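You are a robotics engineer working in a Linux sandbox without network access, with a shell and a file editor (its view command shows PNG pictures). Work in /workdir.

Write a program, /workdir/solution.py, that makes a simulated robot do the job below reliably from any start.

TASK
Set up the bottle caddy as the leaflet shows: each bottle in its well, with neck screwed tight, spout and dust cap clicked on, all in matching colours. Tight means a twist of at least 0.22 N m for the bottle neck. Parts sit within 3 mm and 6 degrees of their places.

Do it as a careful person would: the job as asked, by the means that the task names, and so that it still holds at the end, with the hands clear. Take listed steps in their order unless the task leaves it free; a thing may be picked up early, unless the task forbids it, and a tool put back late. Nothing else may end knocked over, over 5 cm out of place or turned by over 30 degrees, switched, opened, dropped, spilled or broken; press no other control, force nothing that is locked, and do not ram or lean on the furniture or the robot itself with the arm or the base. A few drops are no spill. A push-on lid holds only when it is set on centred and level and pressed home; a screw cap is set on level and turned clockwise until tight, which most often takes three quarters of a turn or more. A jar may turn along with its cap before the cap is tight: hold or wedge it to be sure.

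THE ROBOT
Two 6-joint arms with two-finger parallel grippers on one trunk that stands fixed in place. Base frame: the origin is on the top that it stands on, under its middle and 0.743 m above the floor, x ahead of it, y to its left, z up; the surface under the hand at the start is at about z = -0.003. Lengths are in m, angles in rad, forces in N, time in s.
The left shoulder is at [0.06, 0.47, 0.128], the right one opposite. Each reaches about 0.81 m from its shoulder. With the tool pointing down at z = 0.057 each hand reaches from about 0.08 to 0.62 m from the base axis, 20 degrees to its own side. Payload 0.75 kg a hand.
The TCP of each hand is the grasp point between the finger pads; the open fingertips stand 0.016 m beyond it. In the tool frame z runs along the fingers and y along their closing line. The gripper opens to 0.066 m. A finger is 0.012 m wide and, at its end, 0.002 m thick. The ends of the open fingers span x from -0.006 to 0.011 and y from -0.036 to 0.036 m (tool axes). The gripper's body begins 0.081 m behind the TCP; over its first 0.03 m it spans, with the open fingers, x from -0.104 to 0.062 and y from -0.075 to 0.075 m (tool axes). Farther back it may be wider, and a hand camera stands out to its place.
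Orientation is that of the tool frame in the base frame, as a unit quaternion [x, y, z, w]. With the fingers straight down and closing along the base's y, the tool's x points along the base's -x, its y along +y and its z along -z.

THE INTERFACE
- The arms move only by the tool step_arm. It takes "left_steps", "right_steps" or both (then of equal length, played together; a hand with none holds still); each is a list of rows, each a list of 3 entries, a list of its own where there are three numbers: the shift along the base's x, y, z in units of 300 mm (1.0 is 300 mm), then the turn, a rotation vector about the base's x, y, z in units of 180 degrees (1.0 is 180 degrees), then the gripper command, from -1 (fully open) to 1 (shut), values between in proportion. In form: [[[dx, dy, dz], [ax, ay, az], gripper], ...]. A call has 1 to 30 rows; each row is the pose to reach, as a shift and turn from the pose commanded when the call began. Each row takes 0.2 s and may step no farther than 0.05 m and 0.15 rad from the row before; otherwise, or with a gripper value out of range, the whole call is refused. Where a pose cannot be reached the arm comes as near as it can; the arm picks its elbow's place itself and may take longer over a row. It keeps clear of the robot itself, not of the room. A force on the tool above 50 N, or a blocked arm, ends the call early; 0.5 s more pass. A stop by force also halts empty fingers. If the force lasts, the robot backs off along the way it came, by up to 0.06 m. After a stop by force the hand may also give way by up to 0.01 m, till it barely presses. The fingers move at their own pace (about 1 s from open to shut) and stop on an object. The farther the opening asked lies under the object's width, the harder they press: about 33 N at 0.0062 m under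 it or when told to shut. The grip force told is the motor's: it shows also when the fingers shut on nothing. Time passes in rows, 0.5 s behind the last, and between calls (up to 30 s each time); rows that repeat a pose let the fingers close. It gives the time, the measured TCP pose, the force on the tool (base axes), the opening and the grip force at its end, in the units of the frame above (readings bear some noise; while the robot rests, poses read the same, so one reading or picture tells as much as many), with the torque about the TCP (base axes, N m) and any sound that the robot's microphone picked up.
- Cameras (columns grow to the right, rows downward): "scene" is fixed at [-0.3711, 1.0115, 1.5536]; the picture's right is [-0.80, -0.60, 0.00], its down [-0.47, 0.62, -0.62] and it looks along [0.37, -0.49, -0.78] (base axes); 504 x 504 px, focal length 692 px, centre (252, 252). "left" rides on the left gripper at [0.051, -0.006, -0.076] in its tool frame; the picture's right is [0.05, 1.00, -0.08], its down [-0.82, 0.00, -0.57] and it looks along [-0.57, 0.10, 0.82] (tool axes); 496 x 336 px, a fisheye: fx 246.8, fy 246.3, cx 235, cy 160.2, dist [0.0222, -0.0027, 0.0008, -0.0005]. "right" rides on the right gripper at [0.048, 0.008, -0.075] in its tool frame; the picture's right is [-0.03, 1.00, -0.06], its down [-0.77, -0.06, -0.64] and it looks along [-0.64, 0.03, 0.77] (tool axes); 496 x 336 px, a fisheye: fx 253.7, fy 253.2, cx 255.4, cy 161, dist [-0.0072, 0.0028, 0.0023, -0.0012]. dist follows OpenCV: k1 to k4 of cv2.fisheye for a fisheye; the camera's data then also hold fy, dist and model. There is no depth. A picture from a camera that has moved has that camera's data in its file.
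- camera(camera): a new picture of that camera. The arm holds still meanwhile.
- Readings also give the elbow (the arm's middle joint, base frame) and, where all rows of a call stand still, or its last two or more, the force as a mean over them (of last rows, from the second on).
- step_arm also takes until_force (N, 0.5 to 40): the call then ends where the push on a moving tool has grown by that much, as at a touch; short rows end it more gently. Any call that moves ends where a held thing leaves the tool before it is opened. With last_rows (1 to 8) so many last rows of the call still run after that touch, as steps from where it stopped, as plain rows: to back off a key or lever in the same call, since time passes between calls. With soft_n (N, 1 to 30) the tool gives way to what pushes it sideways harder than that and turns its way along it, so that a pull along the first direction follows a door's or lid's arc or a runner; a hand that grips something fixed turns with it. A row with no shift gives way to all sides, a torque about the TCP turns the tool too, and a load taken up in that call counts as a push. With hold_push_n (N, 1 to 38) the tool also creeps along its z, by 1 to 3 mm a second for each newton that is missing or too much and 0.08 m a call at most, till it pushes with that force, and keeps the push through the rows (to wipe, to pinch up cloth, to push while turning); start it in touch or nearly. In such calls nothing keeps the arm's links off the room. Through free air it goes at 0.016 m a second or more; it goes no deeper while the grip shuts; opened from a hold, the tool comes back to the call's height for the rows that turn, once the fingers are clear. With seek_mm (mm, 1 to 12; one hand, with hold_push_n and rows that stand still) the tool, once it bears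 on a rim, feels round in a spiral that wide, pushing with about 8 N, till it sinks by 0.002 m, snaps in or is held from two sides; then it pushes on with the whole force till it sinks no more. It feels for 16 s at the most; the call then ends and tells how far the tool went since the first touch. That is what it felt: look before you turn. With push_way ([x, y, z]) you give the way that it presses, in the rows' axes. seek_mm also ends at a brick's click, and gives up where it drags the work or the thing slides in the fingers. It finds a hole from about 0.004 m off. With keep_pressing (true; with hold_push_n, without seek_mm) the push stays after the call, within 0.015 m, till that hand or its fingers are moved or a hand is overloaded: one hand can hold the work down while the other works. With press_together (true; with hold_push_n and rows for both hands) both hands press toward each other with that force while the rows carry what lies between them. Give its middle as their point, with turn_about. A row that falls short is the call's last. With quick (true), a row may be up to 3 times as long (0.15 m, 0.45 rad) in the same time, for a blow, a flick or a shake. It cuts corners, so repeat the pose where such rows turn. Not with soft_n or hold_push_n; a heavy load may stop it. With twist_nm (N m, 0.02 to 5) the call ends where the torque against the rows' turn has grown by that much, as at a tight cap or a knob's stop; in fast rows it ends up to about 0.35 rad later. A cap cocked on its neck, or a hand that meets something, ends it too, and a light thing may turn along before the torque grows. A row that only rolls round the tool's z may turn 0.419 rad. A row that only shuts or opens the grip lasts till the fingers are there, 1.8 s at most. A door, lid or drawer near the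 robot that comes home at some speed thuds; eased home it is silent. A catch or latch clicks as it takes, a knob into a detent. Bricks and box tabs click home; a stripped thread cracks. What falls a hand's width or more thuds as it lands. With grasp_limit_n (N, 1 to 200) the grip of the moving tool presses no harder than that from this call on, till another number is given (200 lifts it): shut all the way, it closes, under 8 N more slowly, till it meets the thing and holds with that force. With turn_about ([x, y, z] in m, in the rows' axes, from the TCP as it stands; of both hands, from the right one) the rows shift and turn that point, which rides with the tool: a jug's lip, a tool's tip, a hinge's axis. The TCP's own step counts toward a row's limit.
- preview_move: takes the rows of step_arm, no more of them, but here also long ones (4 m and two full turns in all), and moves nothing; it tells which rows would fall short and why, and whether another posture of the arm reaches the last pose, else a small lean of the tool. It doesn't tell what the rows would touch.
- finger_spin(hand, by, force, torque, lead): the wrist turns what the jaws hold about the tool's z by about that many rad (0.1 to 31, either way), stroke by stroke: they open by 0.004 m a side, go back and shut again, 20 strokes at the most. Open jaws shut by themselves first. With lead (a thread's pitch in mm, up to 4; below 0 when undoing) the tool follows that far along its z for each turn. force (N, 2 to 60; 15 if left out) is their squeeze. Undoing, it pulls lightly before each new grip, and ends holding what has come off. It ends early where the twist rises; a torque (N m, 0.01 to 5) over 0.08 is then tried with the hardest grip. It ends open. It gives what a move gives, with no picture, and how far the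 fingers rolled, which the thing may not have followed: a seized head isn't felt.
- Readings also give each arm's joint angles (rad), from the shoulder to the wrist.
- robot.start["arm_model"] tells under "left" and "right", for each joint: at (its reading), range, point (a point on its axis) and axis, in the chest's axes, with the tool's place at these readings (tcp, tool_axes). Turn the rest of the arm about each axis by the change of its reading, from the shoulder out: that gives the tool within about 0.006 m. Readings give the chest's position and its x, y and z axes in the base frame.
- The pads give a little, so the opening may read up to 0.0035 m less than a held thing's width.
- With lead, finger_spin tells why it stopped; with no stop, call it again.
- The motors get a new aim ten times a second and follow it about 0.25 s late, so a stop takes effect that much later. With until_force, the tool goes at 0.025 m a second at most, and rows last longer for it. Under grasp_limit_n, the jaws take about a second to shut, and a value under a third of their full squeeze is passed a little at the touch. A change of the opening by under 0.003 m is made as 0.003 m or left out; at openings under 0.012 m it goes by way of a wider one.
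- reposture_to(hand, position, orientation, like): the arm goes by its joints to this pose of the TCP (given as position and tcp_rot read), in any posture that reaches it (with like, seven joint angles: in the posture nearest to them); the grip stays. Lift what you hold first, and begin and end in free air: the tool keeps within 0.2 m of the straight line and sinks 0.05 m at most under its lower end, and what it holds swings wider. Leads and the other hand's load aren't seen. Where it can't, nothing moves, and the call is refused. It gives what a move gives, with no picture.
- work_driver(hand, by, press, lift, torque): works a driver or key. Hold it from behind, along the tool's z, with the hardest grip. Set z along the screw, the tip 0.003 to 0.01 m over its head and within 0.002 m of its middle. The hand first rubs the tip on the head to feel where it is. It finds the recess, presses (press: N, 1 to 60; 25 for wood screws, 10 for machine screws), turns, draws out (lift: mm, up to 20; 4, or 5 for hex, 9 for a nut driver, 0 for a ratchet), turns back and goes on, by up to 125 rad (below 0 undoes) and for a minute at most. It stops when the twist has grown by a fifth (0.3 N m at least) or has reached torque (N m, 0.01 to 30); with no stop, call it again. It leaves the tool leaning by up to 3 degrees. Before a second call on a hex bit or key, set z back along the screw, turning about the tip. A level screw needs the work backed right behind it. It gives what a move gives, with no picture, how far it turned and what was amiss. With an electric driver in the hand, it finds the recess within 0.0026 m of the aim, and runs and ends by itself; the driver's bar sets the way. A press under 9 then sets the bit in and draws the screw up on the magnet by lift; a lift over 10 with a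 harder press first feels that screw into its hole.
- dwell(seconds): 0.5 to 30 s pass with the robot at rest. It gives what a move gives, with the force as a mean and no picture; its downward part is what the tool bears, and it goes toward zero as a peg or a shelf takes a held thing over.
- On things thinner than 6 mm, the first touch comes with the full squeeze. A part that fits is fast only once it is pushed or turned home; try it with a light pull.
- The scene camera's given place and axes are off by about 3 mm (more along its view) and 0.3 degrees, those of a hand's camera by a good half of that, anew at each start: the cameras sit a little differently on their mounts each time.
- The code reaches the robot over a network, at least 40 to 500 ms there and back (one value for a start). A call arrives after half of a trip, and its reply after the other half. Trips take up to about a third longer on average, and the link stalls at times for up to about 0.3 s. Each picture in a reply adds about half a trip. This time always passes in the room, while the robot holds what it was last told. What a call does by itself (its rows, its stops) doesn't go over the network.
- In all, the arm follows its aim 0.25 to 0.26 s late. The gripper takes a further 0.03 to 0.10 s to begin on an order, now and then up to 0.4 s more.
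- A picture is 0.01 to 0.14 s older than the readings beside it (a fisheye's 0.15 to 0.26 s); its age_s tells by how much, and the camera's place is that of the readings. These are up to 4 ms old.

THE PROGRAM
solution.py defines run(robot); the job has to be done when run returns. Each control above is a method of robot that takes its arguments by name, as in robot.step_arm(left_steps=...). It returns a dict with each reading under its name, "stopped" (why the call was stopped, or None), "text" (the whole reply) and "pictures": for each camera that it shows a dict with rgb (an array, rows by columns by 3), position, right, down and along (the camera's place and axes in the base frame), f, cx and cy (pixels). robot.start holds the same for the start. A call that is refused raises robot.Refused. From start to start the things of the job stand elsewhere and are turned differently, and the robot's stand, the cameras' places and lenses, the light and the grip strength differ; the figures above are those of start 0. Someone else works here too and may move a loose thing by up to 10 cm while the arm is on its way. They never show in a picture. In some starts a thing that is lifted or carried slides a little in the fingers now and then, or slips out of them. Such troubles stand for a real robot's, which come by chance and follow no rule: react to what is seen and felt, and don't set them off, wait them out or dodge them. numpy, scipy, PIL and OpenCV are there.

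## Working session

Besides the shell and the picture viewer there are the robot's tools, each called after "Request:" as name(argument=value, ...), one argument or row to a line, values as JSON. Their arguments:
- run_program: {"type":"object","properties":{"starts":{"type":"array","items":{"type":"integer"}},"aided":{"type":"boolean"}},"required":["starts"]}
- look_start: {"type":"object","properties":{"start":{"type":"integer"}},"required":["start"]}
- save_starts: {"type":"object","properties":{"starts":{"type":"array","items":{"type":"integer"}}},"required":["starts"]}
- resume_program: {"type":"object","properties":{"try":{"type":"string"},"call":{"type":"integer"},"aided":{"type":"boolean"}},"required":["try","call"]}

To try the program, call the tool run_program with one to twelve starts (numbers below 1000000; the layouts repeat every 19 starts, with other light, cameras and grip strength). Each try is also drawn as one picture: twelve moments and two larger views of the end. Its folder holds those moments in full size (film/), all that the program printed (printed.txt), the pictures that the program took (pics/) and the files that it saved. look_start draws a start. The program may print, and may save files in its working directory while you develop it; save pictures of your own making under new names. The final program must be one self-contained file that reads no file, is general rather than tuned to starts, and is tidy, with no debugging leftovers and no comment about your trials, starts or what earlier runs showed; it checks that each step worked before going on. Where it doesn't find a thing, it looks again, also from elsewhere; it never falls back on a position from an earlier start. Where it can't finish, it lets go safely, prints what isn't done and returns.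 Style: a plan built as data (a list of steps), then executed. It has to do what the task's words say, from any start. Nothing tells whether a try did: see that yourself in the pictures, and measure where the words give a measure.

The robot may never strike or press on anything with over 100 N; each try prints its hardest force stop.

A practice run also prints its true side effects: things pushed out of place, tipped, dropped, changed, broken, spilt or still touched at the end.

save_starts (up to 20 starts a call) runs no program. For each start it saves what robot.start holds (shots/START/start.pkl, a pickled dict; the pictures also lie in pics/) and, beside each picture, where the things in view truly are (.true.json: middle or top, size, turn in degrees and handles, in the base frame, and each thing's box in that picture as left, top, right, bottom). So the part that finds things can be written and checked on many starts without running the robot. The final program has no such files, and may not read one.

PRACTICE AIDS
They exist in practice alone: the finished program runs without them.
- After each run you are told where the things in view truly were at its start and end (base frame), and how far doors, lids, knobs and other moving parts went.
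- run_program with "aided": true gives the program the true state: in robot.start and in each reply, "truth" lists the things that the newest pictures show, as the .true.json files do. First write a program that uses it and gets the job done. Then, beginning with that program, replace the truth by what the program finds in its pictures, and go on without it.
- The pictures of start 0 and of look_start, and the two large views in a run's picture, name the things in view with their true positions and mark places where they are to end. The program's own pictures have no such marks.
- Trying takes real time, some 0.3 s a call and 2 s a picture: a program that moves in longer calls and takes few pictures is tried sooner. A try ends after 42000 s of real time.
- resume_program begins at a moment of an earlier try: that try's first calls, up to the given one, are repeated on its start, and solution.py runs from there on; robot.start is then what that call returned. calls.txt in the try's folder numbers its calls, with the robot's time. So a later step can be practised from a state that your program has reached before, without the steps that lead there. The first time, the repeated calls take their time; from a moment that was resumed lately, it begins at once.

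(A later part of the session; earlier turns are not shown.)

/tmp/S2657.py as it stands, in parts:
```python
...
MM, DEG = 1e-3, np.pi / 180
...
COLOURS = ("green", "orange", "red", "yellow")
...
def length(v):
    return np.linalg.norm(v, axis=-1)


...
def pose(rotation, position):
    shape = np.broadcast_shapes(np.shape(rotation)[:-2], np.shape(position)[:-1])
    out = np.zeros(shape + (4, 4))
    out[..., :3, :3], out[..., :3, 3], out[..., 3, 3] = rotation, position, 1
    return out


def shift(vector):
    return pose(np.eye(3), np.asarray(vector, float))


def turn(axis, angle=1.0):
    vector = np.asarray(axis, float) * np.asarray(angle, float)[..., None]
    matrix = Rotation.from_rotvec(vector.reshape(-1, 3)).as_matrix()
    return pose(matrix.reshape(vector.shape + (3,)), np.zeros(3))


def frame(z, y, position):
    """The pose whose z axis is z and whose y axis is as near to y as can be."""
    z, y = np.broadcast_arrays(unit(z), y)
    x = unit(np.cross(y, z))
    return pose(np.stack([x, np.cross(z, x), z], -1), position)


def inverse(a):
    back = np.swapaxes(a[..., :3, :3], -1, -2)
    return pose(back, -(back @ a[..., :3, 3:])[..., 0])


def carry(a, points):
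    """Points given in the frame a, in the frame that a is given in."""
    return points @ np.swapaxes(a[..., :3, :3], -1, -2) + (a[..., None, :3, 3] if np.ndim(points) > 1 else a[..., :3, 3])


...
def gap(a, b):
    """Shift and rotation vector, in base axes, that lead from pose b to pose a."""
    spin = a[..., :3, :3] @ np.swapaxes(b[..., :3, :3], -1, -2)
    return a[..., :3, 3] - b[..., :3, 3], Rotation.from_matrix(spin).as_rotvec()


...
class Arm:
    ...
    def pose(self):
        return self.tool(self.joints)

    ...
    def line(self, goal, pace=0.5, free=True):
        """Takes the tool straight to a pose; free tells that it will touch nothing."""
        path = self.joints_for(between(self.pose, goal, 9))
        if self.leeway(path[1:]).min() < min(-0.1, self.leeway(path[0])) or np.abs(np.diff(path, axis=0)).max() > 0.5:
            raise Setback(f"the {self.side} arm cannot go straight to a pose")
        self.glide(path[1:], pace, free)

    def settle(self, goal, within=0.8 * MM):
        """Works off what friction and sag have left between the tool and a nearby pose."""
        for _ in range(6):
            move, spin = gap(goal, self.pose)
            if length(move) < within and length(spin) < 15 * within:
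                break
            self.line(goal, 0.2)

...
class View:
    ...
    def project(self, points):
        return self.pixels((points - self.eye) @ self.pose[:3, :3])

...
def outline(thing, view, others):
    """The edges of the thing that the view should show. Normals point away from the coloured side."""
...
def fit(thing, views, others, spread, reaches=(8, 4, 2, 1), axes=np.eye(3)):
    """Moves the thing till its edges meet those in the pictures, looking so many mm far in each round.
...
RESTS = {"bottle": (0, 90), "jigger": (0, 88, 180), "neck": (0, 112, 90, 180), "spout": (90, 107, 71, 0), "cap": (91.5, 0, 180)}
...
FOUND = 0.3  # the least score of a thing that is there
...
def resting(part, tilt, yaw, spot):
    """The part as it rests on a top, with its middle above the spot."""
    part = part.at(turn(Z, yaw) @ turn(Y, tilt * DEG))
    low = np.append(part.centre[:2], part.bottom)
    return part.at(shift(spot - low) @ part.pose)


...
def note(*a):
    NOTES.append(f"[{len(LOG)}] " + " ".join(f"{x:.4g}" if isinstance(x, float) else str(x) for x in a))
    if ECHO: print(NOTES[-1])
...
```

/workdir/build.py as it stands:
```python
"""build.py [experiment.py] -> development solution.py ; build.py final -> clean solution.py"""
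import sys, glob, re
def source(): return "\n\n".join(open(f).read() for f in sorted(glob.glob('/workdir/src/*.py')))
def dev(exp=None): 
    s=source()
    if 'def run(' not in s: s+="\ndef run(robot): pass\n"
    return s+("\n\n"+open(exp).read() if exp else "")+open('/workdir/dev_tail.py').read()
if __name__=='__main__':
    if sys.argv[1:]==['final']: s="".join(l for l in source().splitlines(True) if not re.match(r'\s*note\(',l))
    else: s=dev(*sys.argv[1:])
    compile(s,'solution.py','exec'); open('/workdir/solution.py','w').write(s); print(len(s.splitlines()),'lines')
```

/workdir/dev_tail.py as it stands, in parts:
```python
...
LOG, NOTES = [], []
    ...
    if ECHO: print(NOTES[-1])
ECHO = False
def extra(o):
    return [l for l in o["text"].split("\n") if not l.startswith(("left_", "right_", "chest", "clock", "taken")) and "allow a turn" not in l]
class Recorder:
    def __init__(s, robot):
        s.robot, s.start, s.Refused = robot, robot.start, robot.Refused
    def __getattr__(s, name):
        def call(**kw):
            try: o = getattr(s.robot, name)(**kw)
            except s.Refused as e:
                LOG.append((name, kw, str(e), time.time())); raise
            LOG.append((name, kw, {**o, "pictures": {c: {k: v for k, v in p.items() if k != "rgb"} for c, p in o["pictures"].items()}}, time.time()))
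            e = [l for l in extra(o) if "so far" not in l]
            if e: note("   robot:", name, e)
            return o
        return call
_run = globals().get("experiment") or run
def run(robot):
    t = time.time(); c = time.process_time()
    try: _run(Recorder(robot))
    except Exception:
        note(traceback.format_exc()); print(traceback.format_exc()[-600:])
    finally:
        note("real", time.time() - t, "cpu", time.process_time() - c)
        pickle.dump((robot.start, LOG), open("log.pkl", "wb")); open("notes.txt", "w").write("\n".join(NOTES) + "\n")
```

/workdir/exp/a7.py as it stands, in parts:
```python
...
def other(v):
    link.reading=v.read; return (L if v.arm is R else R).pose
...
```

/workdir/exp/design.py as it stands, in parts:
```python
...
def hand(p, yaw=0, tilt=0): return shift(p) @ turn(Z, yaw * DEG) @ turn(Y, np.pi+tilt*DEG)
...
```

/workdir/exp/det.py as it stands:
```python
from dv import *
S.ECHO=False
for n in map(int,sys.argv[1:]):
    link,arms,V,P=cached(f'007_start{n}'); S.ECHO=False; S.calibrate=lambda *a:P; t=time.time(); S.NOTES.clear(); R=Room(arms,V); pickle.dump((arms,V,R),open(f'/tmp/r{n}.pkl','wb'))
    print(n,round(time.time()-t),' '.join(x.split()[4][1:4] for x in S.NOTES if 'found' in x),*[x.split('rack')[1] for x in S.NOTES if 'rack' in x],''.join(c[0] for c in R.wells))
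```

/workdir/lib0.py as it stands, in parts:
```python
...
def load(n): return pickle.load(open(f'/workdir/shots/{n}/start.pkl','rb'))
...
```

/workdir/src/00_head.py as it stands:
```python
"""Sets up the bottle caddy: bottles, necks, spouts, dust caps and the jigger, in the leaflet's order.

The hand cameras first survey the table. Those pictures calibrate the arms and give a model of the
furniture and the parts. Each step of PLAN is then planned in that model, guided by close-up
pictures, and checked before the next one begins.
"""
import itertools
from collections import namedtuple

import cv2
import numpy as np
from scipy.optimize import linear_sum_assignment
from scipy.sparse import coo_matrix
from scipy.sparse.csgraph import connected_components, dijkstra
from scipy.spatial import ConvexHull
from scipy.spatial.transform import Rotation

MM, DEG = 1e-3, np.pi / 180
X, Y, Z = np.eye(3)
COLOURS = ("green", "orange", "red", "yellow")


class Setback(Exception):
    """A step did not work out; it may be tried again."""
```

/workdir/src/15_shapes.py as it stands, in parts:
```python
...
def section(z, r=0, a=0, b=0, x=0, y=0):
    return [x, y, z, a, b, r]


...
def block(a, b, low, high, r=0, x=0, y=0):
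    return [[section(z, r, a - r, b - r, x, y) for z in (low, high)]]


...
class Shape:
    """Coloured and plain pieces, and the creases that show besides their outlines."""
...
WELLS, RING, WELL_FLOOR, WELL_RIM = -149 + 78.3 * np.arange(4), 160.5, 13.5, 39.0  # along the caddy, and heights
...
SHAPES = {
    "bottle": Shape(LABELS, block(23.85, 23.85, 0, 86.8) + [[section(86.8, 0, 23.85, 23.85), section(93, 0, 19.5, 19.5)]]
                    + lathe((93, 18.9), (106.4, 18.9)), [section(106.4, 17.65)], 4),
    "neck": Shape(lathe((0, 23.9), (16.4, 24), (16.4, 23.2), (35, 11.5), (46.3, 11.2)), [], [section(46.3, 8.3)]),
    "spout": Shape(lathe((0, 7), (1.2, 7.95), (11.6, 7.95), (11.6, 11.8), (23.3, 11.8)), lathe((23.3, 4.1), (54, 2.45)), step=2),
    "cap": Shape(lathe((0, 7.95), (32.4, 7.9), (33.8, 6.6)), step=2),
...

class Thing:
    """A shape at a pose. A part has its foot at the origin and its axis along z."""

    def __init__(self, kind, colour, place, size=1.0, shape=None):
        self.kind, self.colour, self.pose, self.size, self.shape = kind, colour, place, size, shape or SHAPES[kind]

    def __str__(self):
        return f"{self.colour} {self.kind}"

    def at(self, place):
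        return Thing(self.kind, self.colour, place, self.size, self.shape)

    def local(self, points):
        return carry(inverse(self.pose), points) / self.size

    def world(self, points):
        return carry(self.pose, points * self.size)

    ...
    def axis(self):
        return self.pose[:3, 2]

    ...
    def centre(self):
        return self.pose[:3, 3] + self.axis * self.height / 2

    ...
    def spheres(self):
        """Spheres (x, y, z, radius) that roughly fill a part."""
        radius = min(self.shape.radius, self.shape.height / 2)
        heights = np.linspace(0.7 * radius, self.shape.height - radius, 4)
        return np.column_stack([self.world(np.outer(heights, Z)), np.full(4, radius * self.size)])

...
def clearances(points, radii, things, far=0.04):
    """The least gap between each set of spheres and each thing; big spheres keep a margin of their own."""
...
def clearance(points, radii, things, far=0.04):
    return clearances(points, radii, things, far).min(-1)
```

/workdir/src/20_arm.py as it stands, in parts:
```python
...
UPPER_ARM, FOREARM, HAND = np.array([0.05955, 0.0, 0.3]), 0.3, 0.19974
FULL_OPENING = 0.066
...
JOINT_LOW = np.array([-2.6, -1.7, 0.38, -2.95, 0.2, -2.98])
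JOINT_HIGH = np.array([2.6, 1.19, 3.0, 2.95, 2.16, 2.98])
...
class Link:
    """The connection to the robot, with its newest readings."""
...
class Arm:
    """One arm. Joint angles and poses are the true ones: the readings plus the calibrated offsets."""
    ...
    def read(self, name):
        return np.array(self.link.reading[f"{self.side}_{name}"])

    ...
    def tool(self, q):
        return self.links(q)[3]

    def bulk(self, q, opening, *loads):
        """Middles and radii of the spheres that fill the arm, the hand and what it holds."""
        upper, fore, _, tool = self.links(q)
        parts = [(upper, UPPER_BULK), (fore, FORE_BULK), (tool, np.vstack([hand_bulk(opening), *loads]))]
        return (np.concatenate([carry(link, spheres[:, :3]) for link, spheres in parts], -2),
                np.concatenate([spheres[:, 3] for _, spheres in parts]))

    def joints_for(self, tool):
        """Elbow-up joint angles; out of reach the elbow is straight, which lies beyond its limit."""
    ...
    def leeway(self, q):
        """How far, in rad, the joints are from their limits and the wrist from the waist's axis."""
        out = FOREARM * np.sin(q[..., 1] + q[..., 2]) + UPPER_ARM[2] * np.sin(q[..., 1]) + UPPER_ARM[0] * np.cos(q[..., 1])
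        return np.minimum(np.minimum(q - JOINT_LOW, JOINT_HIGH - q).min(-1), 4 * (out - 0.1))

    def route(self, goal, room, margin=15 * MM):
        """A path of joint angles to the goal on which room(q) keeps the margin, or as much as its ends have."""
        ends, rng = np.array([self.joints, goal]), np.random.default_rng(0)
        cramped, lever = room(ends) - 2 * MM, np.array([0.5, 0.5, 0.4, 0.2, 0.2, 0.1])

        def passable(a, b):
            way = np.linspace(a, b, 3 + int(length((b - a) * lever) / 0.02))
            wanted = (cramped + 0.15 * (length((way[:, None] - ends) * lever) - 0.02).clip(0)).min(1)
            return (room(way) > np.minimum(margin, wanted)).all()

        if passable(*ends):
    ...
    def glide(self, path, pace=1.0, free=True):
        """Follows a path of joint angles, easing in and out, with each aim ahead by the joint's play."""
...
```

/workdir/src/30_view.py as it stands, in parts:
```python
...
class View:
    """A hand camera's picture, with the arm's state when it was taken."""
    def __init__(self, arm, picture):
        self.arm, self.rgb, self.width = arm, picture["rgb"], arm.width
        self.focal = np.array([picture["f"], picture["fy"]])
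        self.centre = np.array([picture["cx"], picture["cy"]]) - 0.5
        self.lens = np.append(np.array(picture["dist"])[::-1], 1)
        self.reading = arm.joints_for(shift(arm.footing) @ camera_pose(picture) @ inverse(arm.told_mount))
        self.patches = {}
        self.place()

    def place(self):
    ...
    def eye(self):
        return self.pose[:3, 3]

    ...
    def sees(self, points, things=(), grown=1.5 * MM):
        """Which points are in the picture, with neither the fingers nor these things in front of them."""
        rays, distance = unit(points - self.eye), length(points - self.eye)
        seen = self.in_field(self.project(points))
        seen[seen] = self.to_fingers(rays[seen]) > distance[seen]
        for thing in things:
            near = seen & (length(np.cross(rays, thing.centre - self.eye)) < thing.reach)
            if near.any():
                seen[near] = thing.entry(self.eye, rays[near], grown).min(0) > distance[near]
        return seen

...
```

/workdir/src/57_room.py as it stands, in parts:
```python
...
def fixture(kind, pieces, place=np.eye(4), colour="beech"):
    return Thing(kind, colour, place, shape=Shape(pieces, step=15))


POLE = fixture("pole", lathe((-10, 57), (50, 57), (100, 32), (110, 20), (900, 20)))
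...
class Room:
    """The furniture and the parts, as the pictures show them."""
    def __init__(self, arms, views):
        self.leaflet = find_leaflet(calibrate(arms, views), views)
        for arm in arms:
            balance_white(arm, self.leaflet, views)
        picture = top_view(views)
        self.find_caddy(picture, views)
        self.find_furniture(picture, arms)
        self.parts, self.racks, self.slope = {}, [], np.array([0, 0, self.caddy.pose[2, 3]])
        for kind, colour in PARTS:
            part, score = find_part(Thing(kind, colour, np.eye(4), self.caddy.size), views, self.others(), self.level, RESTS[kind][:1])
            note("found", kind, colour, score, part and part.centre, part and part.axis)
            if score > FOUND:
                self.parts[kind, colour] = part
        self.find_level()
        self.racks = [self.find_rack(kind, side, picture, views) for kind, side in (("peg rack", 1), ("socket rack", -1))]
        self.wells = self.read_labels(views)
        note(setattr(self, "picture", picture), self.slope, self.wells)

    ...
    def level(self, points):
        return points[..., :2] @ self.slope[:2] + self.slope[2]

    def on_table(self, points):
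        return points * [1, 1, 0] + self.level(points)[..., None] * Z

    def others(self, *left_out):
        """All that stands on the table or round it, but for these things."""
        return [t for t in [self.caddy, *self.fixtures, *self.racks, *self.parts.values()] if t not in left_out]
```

View /workdir/v/t.png

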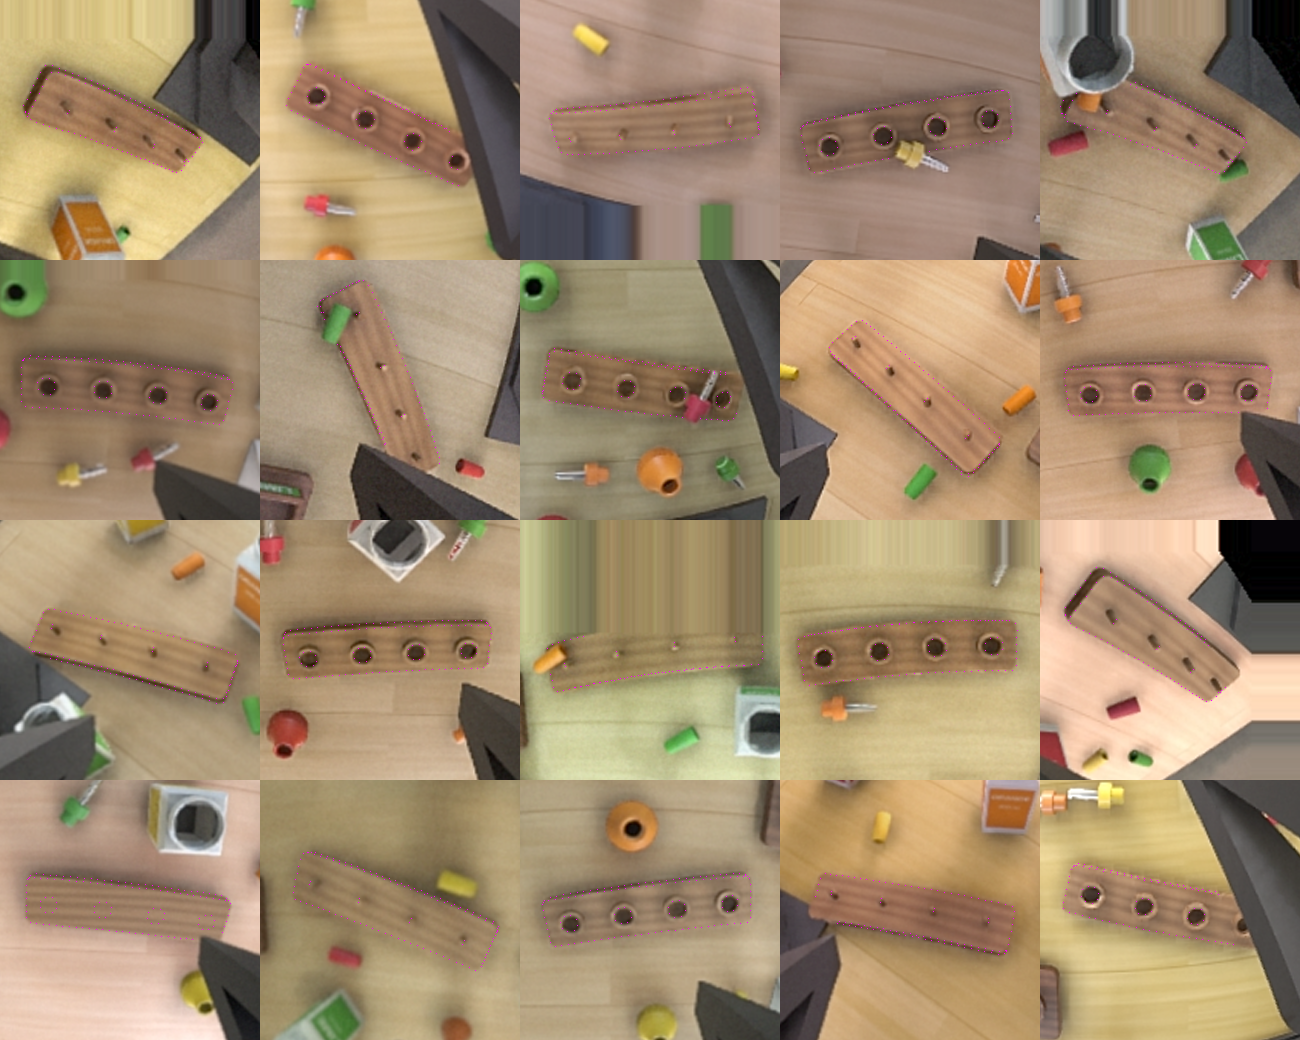

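```bash
cd /workdir && (./py exp/det.py 0 1 2 3 4 > /tmp/a.txt & ./py exp/det.py 5 6 7 8 9 > /tmp/b.txt; wait); cat > /tmp/t.py <<'E'
from dv import *
for n in range(10):
    arms,V,R=pickle.load(open(f'/tmp/r{n}.pkl','rb'))
    W=R.caddy.world(np.outer([*WELLS,RING],X)*MM)
    print(n,R.caddy.pose[:3,3].round(3),round(R.caddy.size,3),np.min([length((W-a.shoulder-a.footing)[:,:2]) for a in arms],0).round(3), 'leaflet',R.leaflet.pose[:3,3].round(2),round(R.leaflet.height,2), [round(np.degrees(np.arccos(p.axis[2]))) for p in R.parts.values() if p.kind in('spout','cap')])
E
./py /tmp/t.py; sed -n 1,12p runs/006_start3/calls.txt | cut -c1-200; grep robot: runs/00[3-6]*/notes.txt | cut -c1-260 | awk 'NR%4==0' | head -12
```

```text
0 [ 0.315  0.002 -0.001] 1.002 [0.413 0.475 0.53  0.462 0.4  ] leaflet [ 0.48  0.08 -0.01] 0.32 [91, 90, 88, 88, 90, 90, 92, 93]
1 [ 0.298 -0.018  0.   ] 0.922 [0.432 0.488 0.503 0.437 0.377] leaflet [ 0.49 -0.06 -0.01] 0.3 [90, 91, 90, 88, 92, 88, 94, 91]
2 [ 0.304  0.014 -0.004] 1.013 [0.393 0.456 0.523 0.464 0.401] leaflet [ 0.47  0.04 -0.01] 0.33 [92, 86, 90, 92, 92, 92, 92, 88]
3 [ 0.267 -0.04  -0.005] 1.022 [0.419 0.487 0.47  0.397 0.33 ] leaflet [ 0.48 -0.01 -0.01] 0.29 [90, 92, 95, 89, 91, 90, 93, 91]
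4 [ 0.294 -0.036  0.001] 1.063 [0.422 0.492 0.485 0.413 0.348] leaflet [ 0.46 -0.05 -0.01] 0.3 [89, 89, 94, 93, 89, 91, 91, 90]
5 [0.338 0.011 0.   ] 0.938 [0.426 0.483 0.544 0.489 0.433] leaflet [ 0.5   0.11 -0.01] 0.32 [92, 89, 90, 89, 91, 91, 90, 91]
6 [ 0.323 -0.014 -0.   ] 0.944 [0.445 0.499 0.52  0.453 0.392] leaflet [ 0.5  -0.04 -0.01] 0.33 [88, 89, 91, 94, 88, 90, 90, 92]
7 [0.307 0.014 0.001] 1.069 [0.39  0.454 0.525 0.461 0.394] leaflet [ 0.5   0.04 -0.01] 0.31 [92, 87, 89, 88, 90, 92, 89, 89]
8 [ 0.34  -0.059 -0.007] 0.955 [0.488 0.545 0.491 0.427 0.369] leaflet [ 0.53  0.   -0.01] 0.31 [93, 86, 93, 90, 92, 92, 91, 91]
9 [ 0.308 -0.031 -0.01 ] 1.013 [0.447 0.506 0.499 0.426 0.359] leaflet [ 0.52  0.01 -0.01] 0.3 [91, 90, 87, 90, 89, 91, 90, 89]
1 1.8 s step_arm
2 4.1 s step_arm
3 6.1 s step_arm
4 8.4 s step_arm
5 10.5 s step_arm
6 10.6 s camera
7 14.0 s step_arm
8 14.2 s camera
9 17.9 s step_arm
10 18.1 s camera
11 21.6 s step_arm
12 21.8 s camera
```

```bash
cd /workdir && python3 - <<'E'
def sub(p,a,b):
    s=open(p).read(); assert a in s,(p,a); open(p,'w').write(s.replace(a,b))
sub('src/00_head.py','from collections import namedtuple\n','from collections import namedtuple\nfrom functools import cached_property\n')
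sub('src/15_shapes.py','''

class Thing:''','''
# How high each part's foot ends over the caddy's floor, and how deep it then sits in or on what takes it, in mm.
Seat = namedtuple("Seat", "height depth")
SEATS = {"bottle": Seat(0, 25.5), "neck": Seat(93, 13.4), "spout": Seat(127.7, 11.6), "cap": Seat(151, 30.7), "jigger": Seat(0, 11)}


def stacked(*kinds):
    """These parts, fitted together, as one shape."""
    pieces = np.vstack([SHAPES[kind].pieces / MM + section(SEATS[kind].height) for kind in kinds])
    coloured = np.concatenate([SHAPES[kind].coloured for kind in kinds])
    mouth = [section(SEATS["neck"].height + 46.3, 8.3)] if kinds[-1] == "neck" else []
    return Shape(pieces[coloured], pieces[~coloured], mouth)


BASES = {"neck": SHAPES["bottle"], "spout": stacked("bottle", "neck"), "cap": stacked("bottle", "neck", "spout")}


class Thing:''')
sub('src/15_shapes.py','''    def local(self, points):''','''    def move_to(self, place):
        """Takes on a new pose; a round part keeps its turn about its axis."""
        self.pose = place if self.kind in ("bottle", "caddy") else frame(place[:3, 2], self.pose[:3, 1], place[:3, 3])

    def local(self, points):''')
sub('src/20_arm.py','''        """How far, in rad, the joints are from their limits and the wrist from the waist's axis."""
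        out = FOREARM * np.sin(q[..., 1] + q[..., 2]) + UPPER_ARM[2] * np.sin(q[..., 1]) + UPPER_ARM[0] * np.cos(q[..., 1])
        return np.minimum(np.minimum(q - JOINT_LOW, JOINT_HIGH - q).min(-1), 4 * (out - 0.1))''',
'''        """How far, in rad, the joints are from their limits, the wrist from the waist and the hand from the forearm."""
        out = FOREARM * np.sin(q[..., 1] + q[..., 2]) + UPPER_ARM[2] * np.sin(q[..., 1]) + UPPER_ARM[0] * np.cos(q[..., 1])
        fold = np.arccos(-0.73 * np.sin(q[..., 4]) * np.cos(q[..., 5]) - 0.68 * np.cos(q[..., 4]))
        return np.min([(q - JOINT_LOW).min(-1), (JOINT_HIGH - q).min(-1), 4 * (out - 0.1), fold - 0.55], 0)''')
sub('src/30_view.py','''        self.patches = {}
        self.place()
''','''        self.patches, self.load, self.hold = {}, arm.load, arm.hold
        self.place()
''')
sub('src/30_view.py','''        for thing in things:
            near = seen''','''        for thing in things:
            thing = thing.at(self.tool @ self.hold) if thing is self.load else thing
            near = seen''')
sub('src/57_room.py','''    def others(self, *left_out):''','''    def seat(self, part):
        """The pose in which the part is to end."""
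        place = [self.wells.get(part.colour, RING), 0, WELL_FLOOR + SEATS[part.kind].height]
        return self.caddy.pose @ shift(np.multiply(place, MM * self.caddy.size))

    def base(self, part):
        """What the part goes onto, as one thing, and all else that may hide it."""
        if part.kind not in BASES:
            return self.caddy.at(self.caddy.pose), self.others(self.caddy)
        below = [other for other in self.fitted if other.colour == part.colour]
        place = self.seat(self.parts["bottle", part.colour])
        return Thing("bottle", part.colour, place, part.size, BASES[part.kind]), self.others(*below)

    def others(self, *left_out):''')
sub('src/57_room.py','''        self.parts, self.racks, self.slope = {}, [], np''','''        self.parts, self.fitted, self.racks, self.slope = {}, [], [], np''')
E
cat > src/60_hands.py <<'E'
# ---------------------------------------------------------------- moving and looking

# Hand poses for the left arm, mirrored for the right one: x, y, z, yaw and pitch in degrees.
HOME = (0.36, 0.40, 0.28, 0, 0)
SURVEY = [(0.43, 0.27, 0.31, 70, 40), (0.38, 0.26, 0.31, 85, 20), (0.33, 0.38, 0.28, 110, -20), (0.12, 0.07, 0.29, 0, 10),
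          (0.15, 0.11, 0.30, 0, -20), (0.18, 0.08, 0.24, 10, -20), (0.48, 0.15, 0.25, 0, -20), (0.14, 0.19, 0.28, -150, 40),
          (0.23, 0.15, 0.32, -150, 40), (0.48, 0.08, 0.28, -170, 40), (0.48, 0.18, 0.27, -140, 40),
          (0.48, 0.32, 0.29, -180, 40), (0.45, 0.46, 0.31, -90, 30), (0.43, 0.10, 0.24, -70, -30), (0.39, 0.36, 0.26, -40, -10)]

# The space in which a loose part may stand, and what the arms keep out of till they have seen the room.
CLUTTER = fixture("clutter", block(900, 900, -100, 120))
UNSEEN = [CLUTTER, fixture("wall", block(900, 100, 0, 900, y=-650)), fixture("counter", block(900, 100, 0, 170, y=750)),
          fixture("leaflet", block(10, 330, 0, 340), shift([0.43, 0.03, 0]) @ turn(Y, 30 * DEG)), POLE]


def stance(arm, x, y, z, yaw, pitch):
    return arm.joints_for(shift([x, y * arm.sign, z]) @ turn(Z, yaw * arm.sign * DEG) @ turn(Y, np.pi + pitch * DEG))


class Hands:
    """Both arms, and the model of the room that they move in. One arm works while the other waits at HOME."""

    def __init__(self, robot):
        self.link = Link(robot)
        self.arms = [Arm(self.link, "left"), Arm(self.link, "right")]
        self.room, self.busy, self.overview = None, self.arms[1], []

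    def space(self, arm, *more):
        """A function that tells how much room the arm and its load have at any joint angles."""
        things = [self.room.table, *self.room.others(arm.load), *more] if self.room else UNSEEN
        loads = [arm.load.at(arm.hold).spheres()] if arm.load else []
        return lambda q: clearance(*arm.bulk(q, max(arm.width, arm.opening), *loads), things)

    def aloft(self, arm, q):
        """Joint angles near these at which the arm is above all loose parts."""
        lifts, swings = np.meshgrid(np.arange(0, 0.26, 0.02), np.arange(0, 0.8, 0.05))
        tries = arm.joints_for(shift(lifts[..., None] * Z) @ arm.tool(q)) - swings[..., None] * np.eye(6)[1]
        cost = lifts + 0.6 * swings + 9 * (0.02 - self.space(arm, CLUTTER)(tries)).clip(0) + 9 * (arm.leeway(tries) < 0)
        return tries.reshape(-1, 6)[cost.argmin()]

    def travel(self, arm, goal):
        """Takes the arm up, and over the loose parts to above the goal."""
        if self.busy is not arm:
            self.travel(self.busy, stance(self.busy, *HOME))
            self.busy = arm
        start = self.aloft(arm, arm.joints)
        arm.glide([*arm.route(arm.joints, start, self.space(arm)),
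                   *arm.route(start, self.aloft(arm, goal), self.space(arm, CLUTTER))])

    def reach(self, arm, goal):
        arm.glide(arm.route(arm.joints, goal, self.space(arm)))

    def look(self, arm):
        view = View(arm, self.link("camera", camera=arm.side)["pictures"][arm.side])
        if arm.load:
            arm.load.pose = view.tool @ arm.hold
        return view

    def survey(self):
        self.overview = []
        for arm, place in itertools.product(self.arms, SURVEY + [HOME]):
            self.travel(arm, stance(arm, *place))
            self.overview.append(self.look(arm))
        self.room = Room(self.arms, self.overview)
E
cat > src/65_grips.py <<'E'
# ---------------------------------------------------------------- choosing grips

# How each kind of part is held: the height on its axis, where that point lies along the tool's x and z, and the
# part's width there (all mm); the squeeze in N; the lean of the tool from the part's axis that suits fitting it
# best, and by how much it may differ, in degrees.
Grip = namedtuple("Grip", "height x z width squeeze lean leeway")
GRIPS = {"bottle": Grip(70, 3, 6, 47.7, 200, 0, 30), "neck": Grip(9, 0, 10, 48, 200, 0, 25),
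         "spout": Grip(17.5, 3, 8, 23.6, 200, 35, 20), "cap": Grip(20, 3, 11.5, 15.9, 7, 35, 20),
         "jigger": Grip(84, 3, 6, 41, 15, 0, 20)}
LEANS = np.arange(-135, 136, 7.5)
Choice = namedtuple("Choice", "cost arm place grip")  # grip is the tool's pose in the frame of the part at its place
RELAY_COST, TOO_AWKWARD = 5.0, 40.0


def holds_for(part, leans):
    """The part's pose in the tool frame, for each lean."""
    grip = GRIPS[part.kind]
    return shift(np.array([grip.x, 0, grip.z]) * MM) @ turn(Y, np.pi - leans * DEG) @ shift(-Z * grip.height * MM * part.size)


def opening_for(part):
    return min(FULL_OPENING, (GRIPS[part.kind].width * part.size + 13) * MM)


def levelled(part):
    """A round part's pose, turned about its axis so that its y axis is level."""
    if part.kind == "bottle" or abs(part.axis[2]) > 0.98:
        return part.pose
    return frame(part.axis, np.cross(Z, part.axis), part.pose[:3, 3])


def awkwardness(arm, tools, opening, things, rise):
    """How near the arm comes to its limits and to things at each tool pose, behind it and above it."""
    cost = np.full(tools.shape[:-2], np.inf)
    able = (tools[..., 2, 2] < 0.05) & (np.abs(tools[..., 2, 1]) < 0.3)
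    able[able] = arm.leeway(arm.joints_for(tools[able])) > 0
    tools = tools[able]
    q = arm.joints_for(np.stack([tools, tools @ shift(-Z * rise / 2), tools @ shift(-Z * rise),
                                 shift(Z * rise / 2) @ tools, shift(Z * rise) @ tools], 1))
    gaps = clearances(*arm.bulk(q, opening), things).min(1)
    gaps += [5 * MM * (thing.kind in ("table", "stand", "peg rack", "socket rack")) for thing in things]
    cost[able] = (np.exp((0.08 - arm.leeway(q).min(1)).clip(None, 1) / 0.06) + np.exp((5 * MM - gaps) / (3.5 * MM)).sum(-1)
                  + 6 * np.ptp(q, axis=1).max(-1) ** 2 + (tools[:, 2, 1] / 0.08) ** 2 + 0.1 * q[:, 0, 3] ** 2)
    return cost


class Transfer:
    """The ways to get a part to its goal: in one grip, or setting it down on the table and taking it anew."""

    def __init__(self, room, arms, part):
        self.room, self.arms, self.part = room, arms, part
        self.spins = turn(Z, np.arange(0, 360, 90 if part.kind == "bottle" else 15) * DEG)
        self.things, self.holds = [room.table, *room.others(part)], holds_for(part, LEANS)

    def costs(self, arm, places, holds, rise=0.06):
        """The cost of each place, hold and turn about the part's axis."""
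        tools = np.asarray(places)[:, None, None] @ self.spins @ inverse(holds)[:, None]
        return awkwardness(arm, tools, opening_for(self.part), self.things, rise)

    def fitting(self, arm, holds):
        grip, leans = GRIPS[self.part.kind], np.arctan2(holds[:, 0, 2], -holds[:, 2, 2]) / DEG
        unsuited = ((np.abs(leans) - grip.lean) / grip.leeway) ** 2 + 0.2 * grip.lean * (leans < 0)
        return self.costs(arm, [self.room.seat(self.part)], holds, (SEATS[self.part.kind].depth + 15) * MM) + unsuited[:, None]

    @cached_property
    def relays(self):
        """Free places on the table, with the cost of going on from each."""
        room, spots = self.room, []
        grid = room.on_table(np.mgrid[0.05:0.55:0.02, -0.5:0.5:0.02, 0:1].reshape(3, -1).T)
        free = clearance(grid[:, None] + np.outer([0.01, 0.1], Z), np.zeros(2), room.others(self.part), 0.09) - self.part.reach / 2
        for _ in range(14):
            spots.append(grid[(free - 0.06 * np.abs(grid[:, 1])).argmax()])
            free[length(grid - spots[-1]) < 0.08] = -1
        tilt = 90 if self.part.axis[2] < -0.7 else RESTS[self.part.kind][0]
        yaws = range(0, 360, 30) if tilt else range(0, 90, 30 if self.part.kind == "bottle" else 90)
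        places = [resting(self.part, tilt, yaw * DEG, spot).pose for spot in spots for yaw in yaws]
        handling = np.array([self.costs(arm, places, self.holds).min(-1) for arm in self.arms])
        onward = (handling + [self.fitting(arm, self.holds).min(-1) for arm in self.arms]).min((0, 2))
        again = (handling + (handling + onward[:, None]).min(1, keepdims=True)).min((0, 2)) + RELAY_COST
        return places, np.minimum(onward, again) + RELAY_COST

    def relaying(self, arm, holds):
        return self.costs(arm, self.relays[0], holds) + self.relays[1][:, None, None]

    def best(self, arm, places, holds, costs):
        place, hold, spin = np.unravel_index(costs.argmin(), costs.shape)
        return Choice(costs.min(), arm, places[place], self.spins[spin] @ inverse(holds[hold]))

    def cheapest(self, choices):
        """The best of choices(way), trying the way over the table only where it might be better."""
        found = choices(self.fitting)
        if min(choice.cost for choice in found) > 1.6 * RELAY_COST:
            found += choices(self.relaying)
        choice = min(found, key=lambda choice: choice.cost)
        note("    choice", self.part, [round(float(c.cost), 1) for c in found])
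        if choice.cost > TOO_AWKWARD:
            raise Setback(f"there is no room to handle the {self.part}")
        return choice

    def taking(self):
        """Which arm is to take the part, and how."""
        here = [levelled(self.part)]
        return self.cheapest(lambda way: [
            self.best(arm, here, self.holds, self.costs(arm, here, self.holds) + way(arm, self.holds).min((0, 2))[:, None])
            for arm in self.arms])

    def leaving(self, arm):
        """Where the arm is to put the part as it now holds it."""
        return self.cheapest(lambda way: [self.best(
            arm, self.relays[0] if way == self.relaying else [self.room.seat(self.part)], arm.hold[None], way(arm, arm.hold[None]))])
E
python3 - <<'E'
def sub(p,a,b):
    s=open(p).read(); assert a in s,(p,a); open(p,'w').write(s.replace(a,b))
sub('/workdir/src/20_arm.py','def route(self, goal, room,','def route(self, start, goal, room,')
sub('/workdir/src/20_arm.py','np.array([self.joints, goal]), np.random','np.array([start, goal]), np.random')
E
cat > sub.py <<'E'
import glob
def sub(p,a,b):
    p=p if '.' in p else glob.glob(f'/workdir/src/{p}*')[0]
    s=open(p).read(); assert s.count(a)==1,(p,s.count(a),a[:60]); open(p,'w').write(s.replace(a,b))
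def cut(p,a,z,b):
    "replace from a up to (not including) z"
    p=p if '.' in p else glob.glob(f'/workdir/src/{p}*')[0]
    s=open(p).read(); assert s.count(a)==1,(p,s.count(a),a[:60]); i=s.index(a); j=s.index(z,i+1) if z else len(s); open(p,'w').write(s[:i]+b+s[j:])
E
cat > exp/pl.py <<'E'
from dv import *
S.ECHO=False
def lean(g): h=inverse(g); return round(np.degrees(np.arctan2(h[0,2],-h[2,2])))
for n in map(int,sys.argv[1:]):
    arms,V,R=pickle.load(open(f'/tmp/r{n}.pkl','rb')); R.fitted=[]; t=time.time(); out=[]
    for kind in SEATS:
        for p in [p for p in R.parts.values() if p.kind==kind]:
            s=p.kind[0]+p.colour[0]+':'
            try:
                for k in range(3):
                    T=Transfer(R,arms,p); c=T.taking(); c.arm.hold=inverse(c.grip); d=T.leaving(c.arm); p.pose=d.place
                    s+=f'{c.arm.side[0]}{lean(c.grip)}({c.cost:.0f})'
                    if np.allclose(d.place,R.seat(p)): break
            except Setback: s+='FAIL'+str(p.centre[:2].round(2))
            p.pose=R.seat(p); out.append(s)
    print(n,round(time.time()-t),*out)
E
(./py exp/pl.py 0 1 2 3 4 & ./py exp/pl.py 5 6 7 8 9; wait)
```

```text
0 29 bg:l7(0) bo:l0(0) br:l0(0) by:l15(1) ng:r38(5) no:r15(2) nr:r7(3) ny:r0(1) sg:r52(3) so:r-97(9)r38(1) sr:r38(3) sy:r75(6) cg:l-90(9)l45(2) co:l60(4) cr:l60(5) cy:l68(8) jc:r7(1)
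1 24 bg:l0(0) bo:l0(0) br:l0(0) by:l15(1) ng:r23(3) no:r38(10) nr:r0(1) ny:r0(2) sg:r-90(8)r38(2) so:r68(5) sr:r68(5) sy:r52(3) cg:l75(7) co:l45(7) cr:l-97(9)l45(2) cy:l52(6) jc:r-15(1)
2 36 bg:l0(0) bo:l0(0) br:FAIL[0.61 0.31] by:r0(0) ng:r38(5) no:l23(3) nr:r0(1) ny:r7(2) sg:r60(4) so:r38(2) sr:r68(4) sy:r45(2) cg:l-97(11)l45(2) co:l38(1) cr:l113(10)l45(2) cy:l68(12) jc:l-22(6)r7(1)
3 21 bg:r-22(1) bo:l0(0) br:l15(1) by:l-22(3) ng:r23(2) no:r0(2) nr:r0(1) ny:r0(1) sg:r75(7) so:r52(2) sr:r45(4) sy:r52(3) cg:l60(3) co:l-97(9)l45(2) cr:l52(7) cy:l60(7) jc:l15(6)r7(1)
4 3 bg:l0(0) bo:l0(0) br:l7(0) by:r-15(1) ng:r30(3) no:r23(2) nr:r23(2) ny:r7(2) sg:r68(4) so:r68(5) sr:r45(2) sy:r45(4) cg:l38(4) co:l52(6) cr:l38(3) cy:l52(7) jc:r7(1)
5 27 bg:l7(1) bo:l0(0) br:r0(0) by:l15(1) ng:r38(6) no:r23(2) nr:r7(1) ny:r0(2) sg:r52(3) so:r60(3) sr:r68(5) sy:r68(6) cg:l52(4) co:l-90(9)l38(2) cr:l60(4) cy:l90(23)l38(2) jc:l-22(6)r-15(1)
6 29 bg:l0(0) bo:r-15(1) br:l7(0) by:l-22(2) ng:l15(2) no:r-30(10) nr:r7(2) ny:r0(1) sg:r38(3) so:r45(3) sr:r52(3) sy:r98(10)r38(2) cg:l38(4) co:l105(9)l38(2) cr:l60(5) cy:l68(5) jc:l30(6)r-15(1)
7 33 bg:l0(0) bo:l-7(1) br:l0(0) by:r0(0) ng:l0(1) no:r23(2) nr:r7(1) ny:r0(1) sg:r52(4) so:r68(4) sr:r-90(8)r38(1) sy:r60(5) cg:l45(4) co:l113(8)l45(2) cr:l68(5) cy:l-90(9)l45(2) jc:r38(5)
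8 29 bg:l0(0) bo:l0(0) br:r0(0) by:l30(6)r7(0) ng:r23(2) no:r7(2) nr:r0(1) ny:r0(1) sg:r60(4) so:r38(2) sr:r128(11)r38(2) sy:r60(27) cg:l45(3) co:l52(3) cr:l68(5) cy:l52(7) jc:l-22(6)r-15(1)
9 59 bg:l0(0) bo:l0(0) br:l7(0) by:l-22(3) ng:r30(3) no:r-7(2) nr:r0(2) ny:r23(3) sg:r-90(8)r38(2) so:r98(8)r38(2) sr:r-90(8)r38(1) sy:r75(5) cg:l68(19) co:l45(3) cr:l98(9)l38(1) cy:l45(4) jc:r15(1)
```

```bash
cd /workdir && cat > src/70_handling.py <<'E'
# ---------------------------------------------------------------- taking and leaving parts

IN_HAND = [3, 0.4, 3, 1.0, 8, 1.0, 0]  # how sure the pose of a part between the pads is, in the tool's axes


class Handling(Hands):
    """Finds, takes, carries and sets down parts."""

    def refit(self, thing, views, others, spread, axes=np.eye(3), reaches=(8, 4, 2, 1)):
        """Corrects a thing's pose by these views."""
        found, score = fit(thing, views, others, spread, reaches, axes)
        note("    refit", thing, len(views), round(score, 2), ((found.centre - thing.centre) @ axes / MM).round(1), (gap(found.pose, thing.pose)[1] @ axes / DEG).round(1), snap(found, views[-1], others))
        if score < FOUND:
            raise Setback(f"the {thing} is not where it should be")
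        thing.move_to(found.pose)

    def close_in(self, arm, part, grip):
        """Brings the open fingers round the part, correcting the way by pictures."""
        arm.opening = opening_for(part)
        self.travel(arm, arm.joints_for(part.pose @ grip @ shift(-Z * 0.06)))
        views, others = [self.look(arm)], self.room.others(part)
        spread = [6, 6, 3, 1, 1, 10, 0] if abs(part.axis[2]) > 0.98 else [6, 6, 3, 3, 3, 15, 0]
        self.refit(part, views, others, spread, reaches=(12, 6, 3, 1))
        self.reach(arm, arm.joints_for(part.pose @ grip @ shift(-Z * 0.06)))
        for back in (0.025, 0.0, 0.0):
            views.append(self.look(arm))
            self.refit(part, views[1:], others, spread, reaches=(4, 2, 1))
            arm.settle(part.pose @ grip @ shift(-Z * back), 1.0 * MM + back / 20)

    def take(self, part, choice):
        arm, part.pose = choice.arm, choice.place
        self.close_in(arm, part, choice.grip)
        arm.grip(0.0, grasp_limit_n=GRIPS[part.kind].squeeze)
        arm.load, arm.hold = part, inverse(choice.grip)
        note("    took", part, arm.width / MM, GRIPS[part.kind].width * part.size, arm.read("grasp_force"))
        arm.line(shift(Z * 0.05) @ arm.pose)
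        self.check_hold(arm, self.look(arm))

    def check_hold(self, arm, view):
        """Measures how the part sits in the hand."""
        part = arm.load
        if arm.width < 0.6 * GRIPS[part.kind].width * MM:
            raise Setback(f"the {part} is not in the hand")
        self.refit(part, [view], [], IN_HAND, view.tool[:3, :3], (4, 2, 1, 0.6))
        arm.hold = inverse(view.tool) @ part.pose

    def let_go(self, arm):
        """Opens the fingers and draws them back."""
        part, arm.load = arm.load, None
        part.pose = arm.pose @ arm.hold
        arm.grip(opening_for(part))
        self.draw_back(arm)

    def draw_back(self, arm):
        ways = arm.pose @ shift(np.outer([0.05, 0.04, 0.03, 0.02], -Z))
        arm.line(ways[np.argmax(arm.leeway(arm.joints_for(ways)).clip(None, 0))])

    def put_down(self, arm, choice):
        above = shift(Z * 0.03) @ choice.place @ choice.grip
        self.travel(arm, arm.joints_for(above))
        self.reach(arm, arm.joints_for(above))
        arm.settle(shift(Z * 0.006) @ choice.place @ choice.grip, 1.5 * MM)
        arm.line(shift(-Z * 0.002) @ choice.place @ choice.grip, 0.15, free=False)
        self.let_go(arm)

    def fetch(self, part):
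        """Gets the part into a hand that can take it to its seat. Returns how."""
        for _ in range(4):
            transfer = Transfer(self.room, self.arms, part)
            if self.busy.load is not part:
                self.take(part, transfer.taking())
            choice = transfer.leaving(self.busy)
            if np.allclose(choice.place, self.room.seat(part)):
                return choice
            self.put_down(self.busy, choice)
        raise Setback(f"no hand got the {part} in a fitting grip")

    def line_up(self, choice):
        """Brings the held part to just above what takes it. Returns the seat as this hand sees it."""
        arm, part = choice.arm, choice.arm.load
        base, others = self.room.base(part)
        offset, depth = inverse(base.pose) @ choice.place @ choice.grip @ arm.hold, SEATS[part.kind].depth * part.size

        def above(gap_mm):
            return base.pose @ offset @ shift(Z * (depth + gap_mm) * MM) @ inverse(arm.hold)

        self.travel(arm, arm.joints_for(above(25)))
        self.reach(arm, arm.joints_for(above(25)))
        views = []
        for gap_mm in (8, 3, 3):
            views.append(self.look(arm))
            self.check_hold(arm, views[-1])
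            self.refit(base, views[-2:], others, [4, 4, 3, 0.4, 0.4, 2, 0], reaches=(6, 3, 1.5, 1))
            arm.settle(above(gap_mm), gap_mm * 0.2 * MM)
        return base.pose @ offset
E
python3 - <<'E'
import sys; sys.path.insert(0,'/workdir')
from sub import *
sub('/workdir/dev_tail.py','ECHO = False\n','''ECHO = False
SNAPS = []
def snap(t, v, others, n=256):
    r = min(t.reach * 1.3 * v.focal[0] / length(t.centre - v.eye), 168); s = n / 2 / r; c = v.project(t.centre)
    if r == 168: c = np.array([np.clip(c[0], 168, 328), 168]) if t.kind != "caddy" else np.array([250, 168])
    im = cv2.warpAffine((255 * (v.rgb / 255) ** .8).astype("u1"), np.array([[s, 0, n / 2 - s * c[0]], [0, s, n / 2 - s * c[1]]]), (n, n), flags=cv2.INTER_CUBIC)
    e = outline(t, v, others)
    for p, k in zip(e.pixels, e.coloured): cv2.circle(im, tuple((((p - c) * s + n / 2) * 8).round().astype(int).tolist()), 5, (0, 0, 255) if k else (255, 0, 255), -1, cv2.LINE_AA, 3)
    cv2.putText(im, f"{len(SNAPS)} [{len(LOG)}] {t.kind}", (2, 12), 0, .42, (0, 255, 255)); SNAPS.append(cv2.imencode(".jpg", im, [1, 92])[1]); return f"#{len(SNAPS) - 1}"
def checkpoint(h):
    robot, h.link.robot = h.link.robot, None
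    class P(pickle.Pickler):
        def persistent_id(s, o):
            if isinstance(o, type) and globals().get(o.__name__) is o and o.__module__ == Link.__module__: return o.__name__
            if isinstance(o, np.ndarray) and o.dtype == np.uint8 and o.ndim == 3: return cv2.imencode(".jpg", o, [1, 95])[1].tobytes()
            if isinstance(o, Shape): return next((("shape", k) for k, v in SHAPES.items() if v is o), None)
    with open(f"state_{len(LOG)}.pkl", "wb") as f: P(f).dump(h)
    h.link.robot = robot; return f"checkpoint {len(LOG)}"
def restore(data, robot=None):
    import io
    class U(pickle.Unpickler):
        def persistent_load(s, p): return globals()[p] if isinstance(p, str) else SHAPES[p[1]] if isinstance(p, tuple) else cv2.imdecode(np.frombuffer(p, "u1"), 1)
    h = U(io.BytesIO(data)).load()
    if robot: h.link.robot = robot; h.link.reading = robot.start if "left_position" in robot.start else h.link.reading
    return h
''')
sub('57','        note(setattr(self, "picture", picture), self.slope, self.wells)','        note(setattr(self, "picture", picture.clip(0, 255).astype("u1")), self.slope, self.wells)')
E
cat > exp/e6.py <<'E'
def experiment(robot):
    h = Handling(robot); h.survey(); note(checkpoint(h))
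    for kind, colour in [("bottle", c) for c in COLOURS] + [("neck", "yellow")]:
        try:
            part = h.room.parts[kind, colour]; note("STEP", part)
            c = h.fetch(part); arm = c.arm; seat = h.line_up(c)
            if kind == "neck": note(checkpoint(h)); break
            arm.line(seat @ shift(Z * 0.012) @ inverse(arm.hold), 0.12, free=False)
            arm.line(seat @ shift(-Z * 0.003) @ inverse(arm.hold), 0.15, free=False)
            note("    in", (carry(inverse(seat), (arm.pose @ arm.hold)[:3, 3]) / MM).round(1), arm.read("force"))
            h.let_go(arm); part.pose = h.room.seat(part); h.room.fitted.append(part)
            h.refit(part.at(part.pose), [h.look(arm)], h.room.others(part), [3, 3, 3, 2, 2, 3, 0])
            note(checkpoint(h))
        except Setback as e:
            print(part, e); note("SETBACK", e)
            if h.busy.load: break
E
python3 build.py exp/e6.py
```

```text
1415 lines
```

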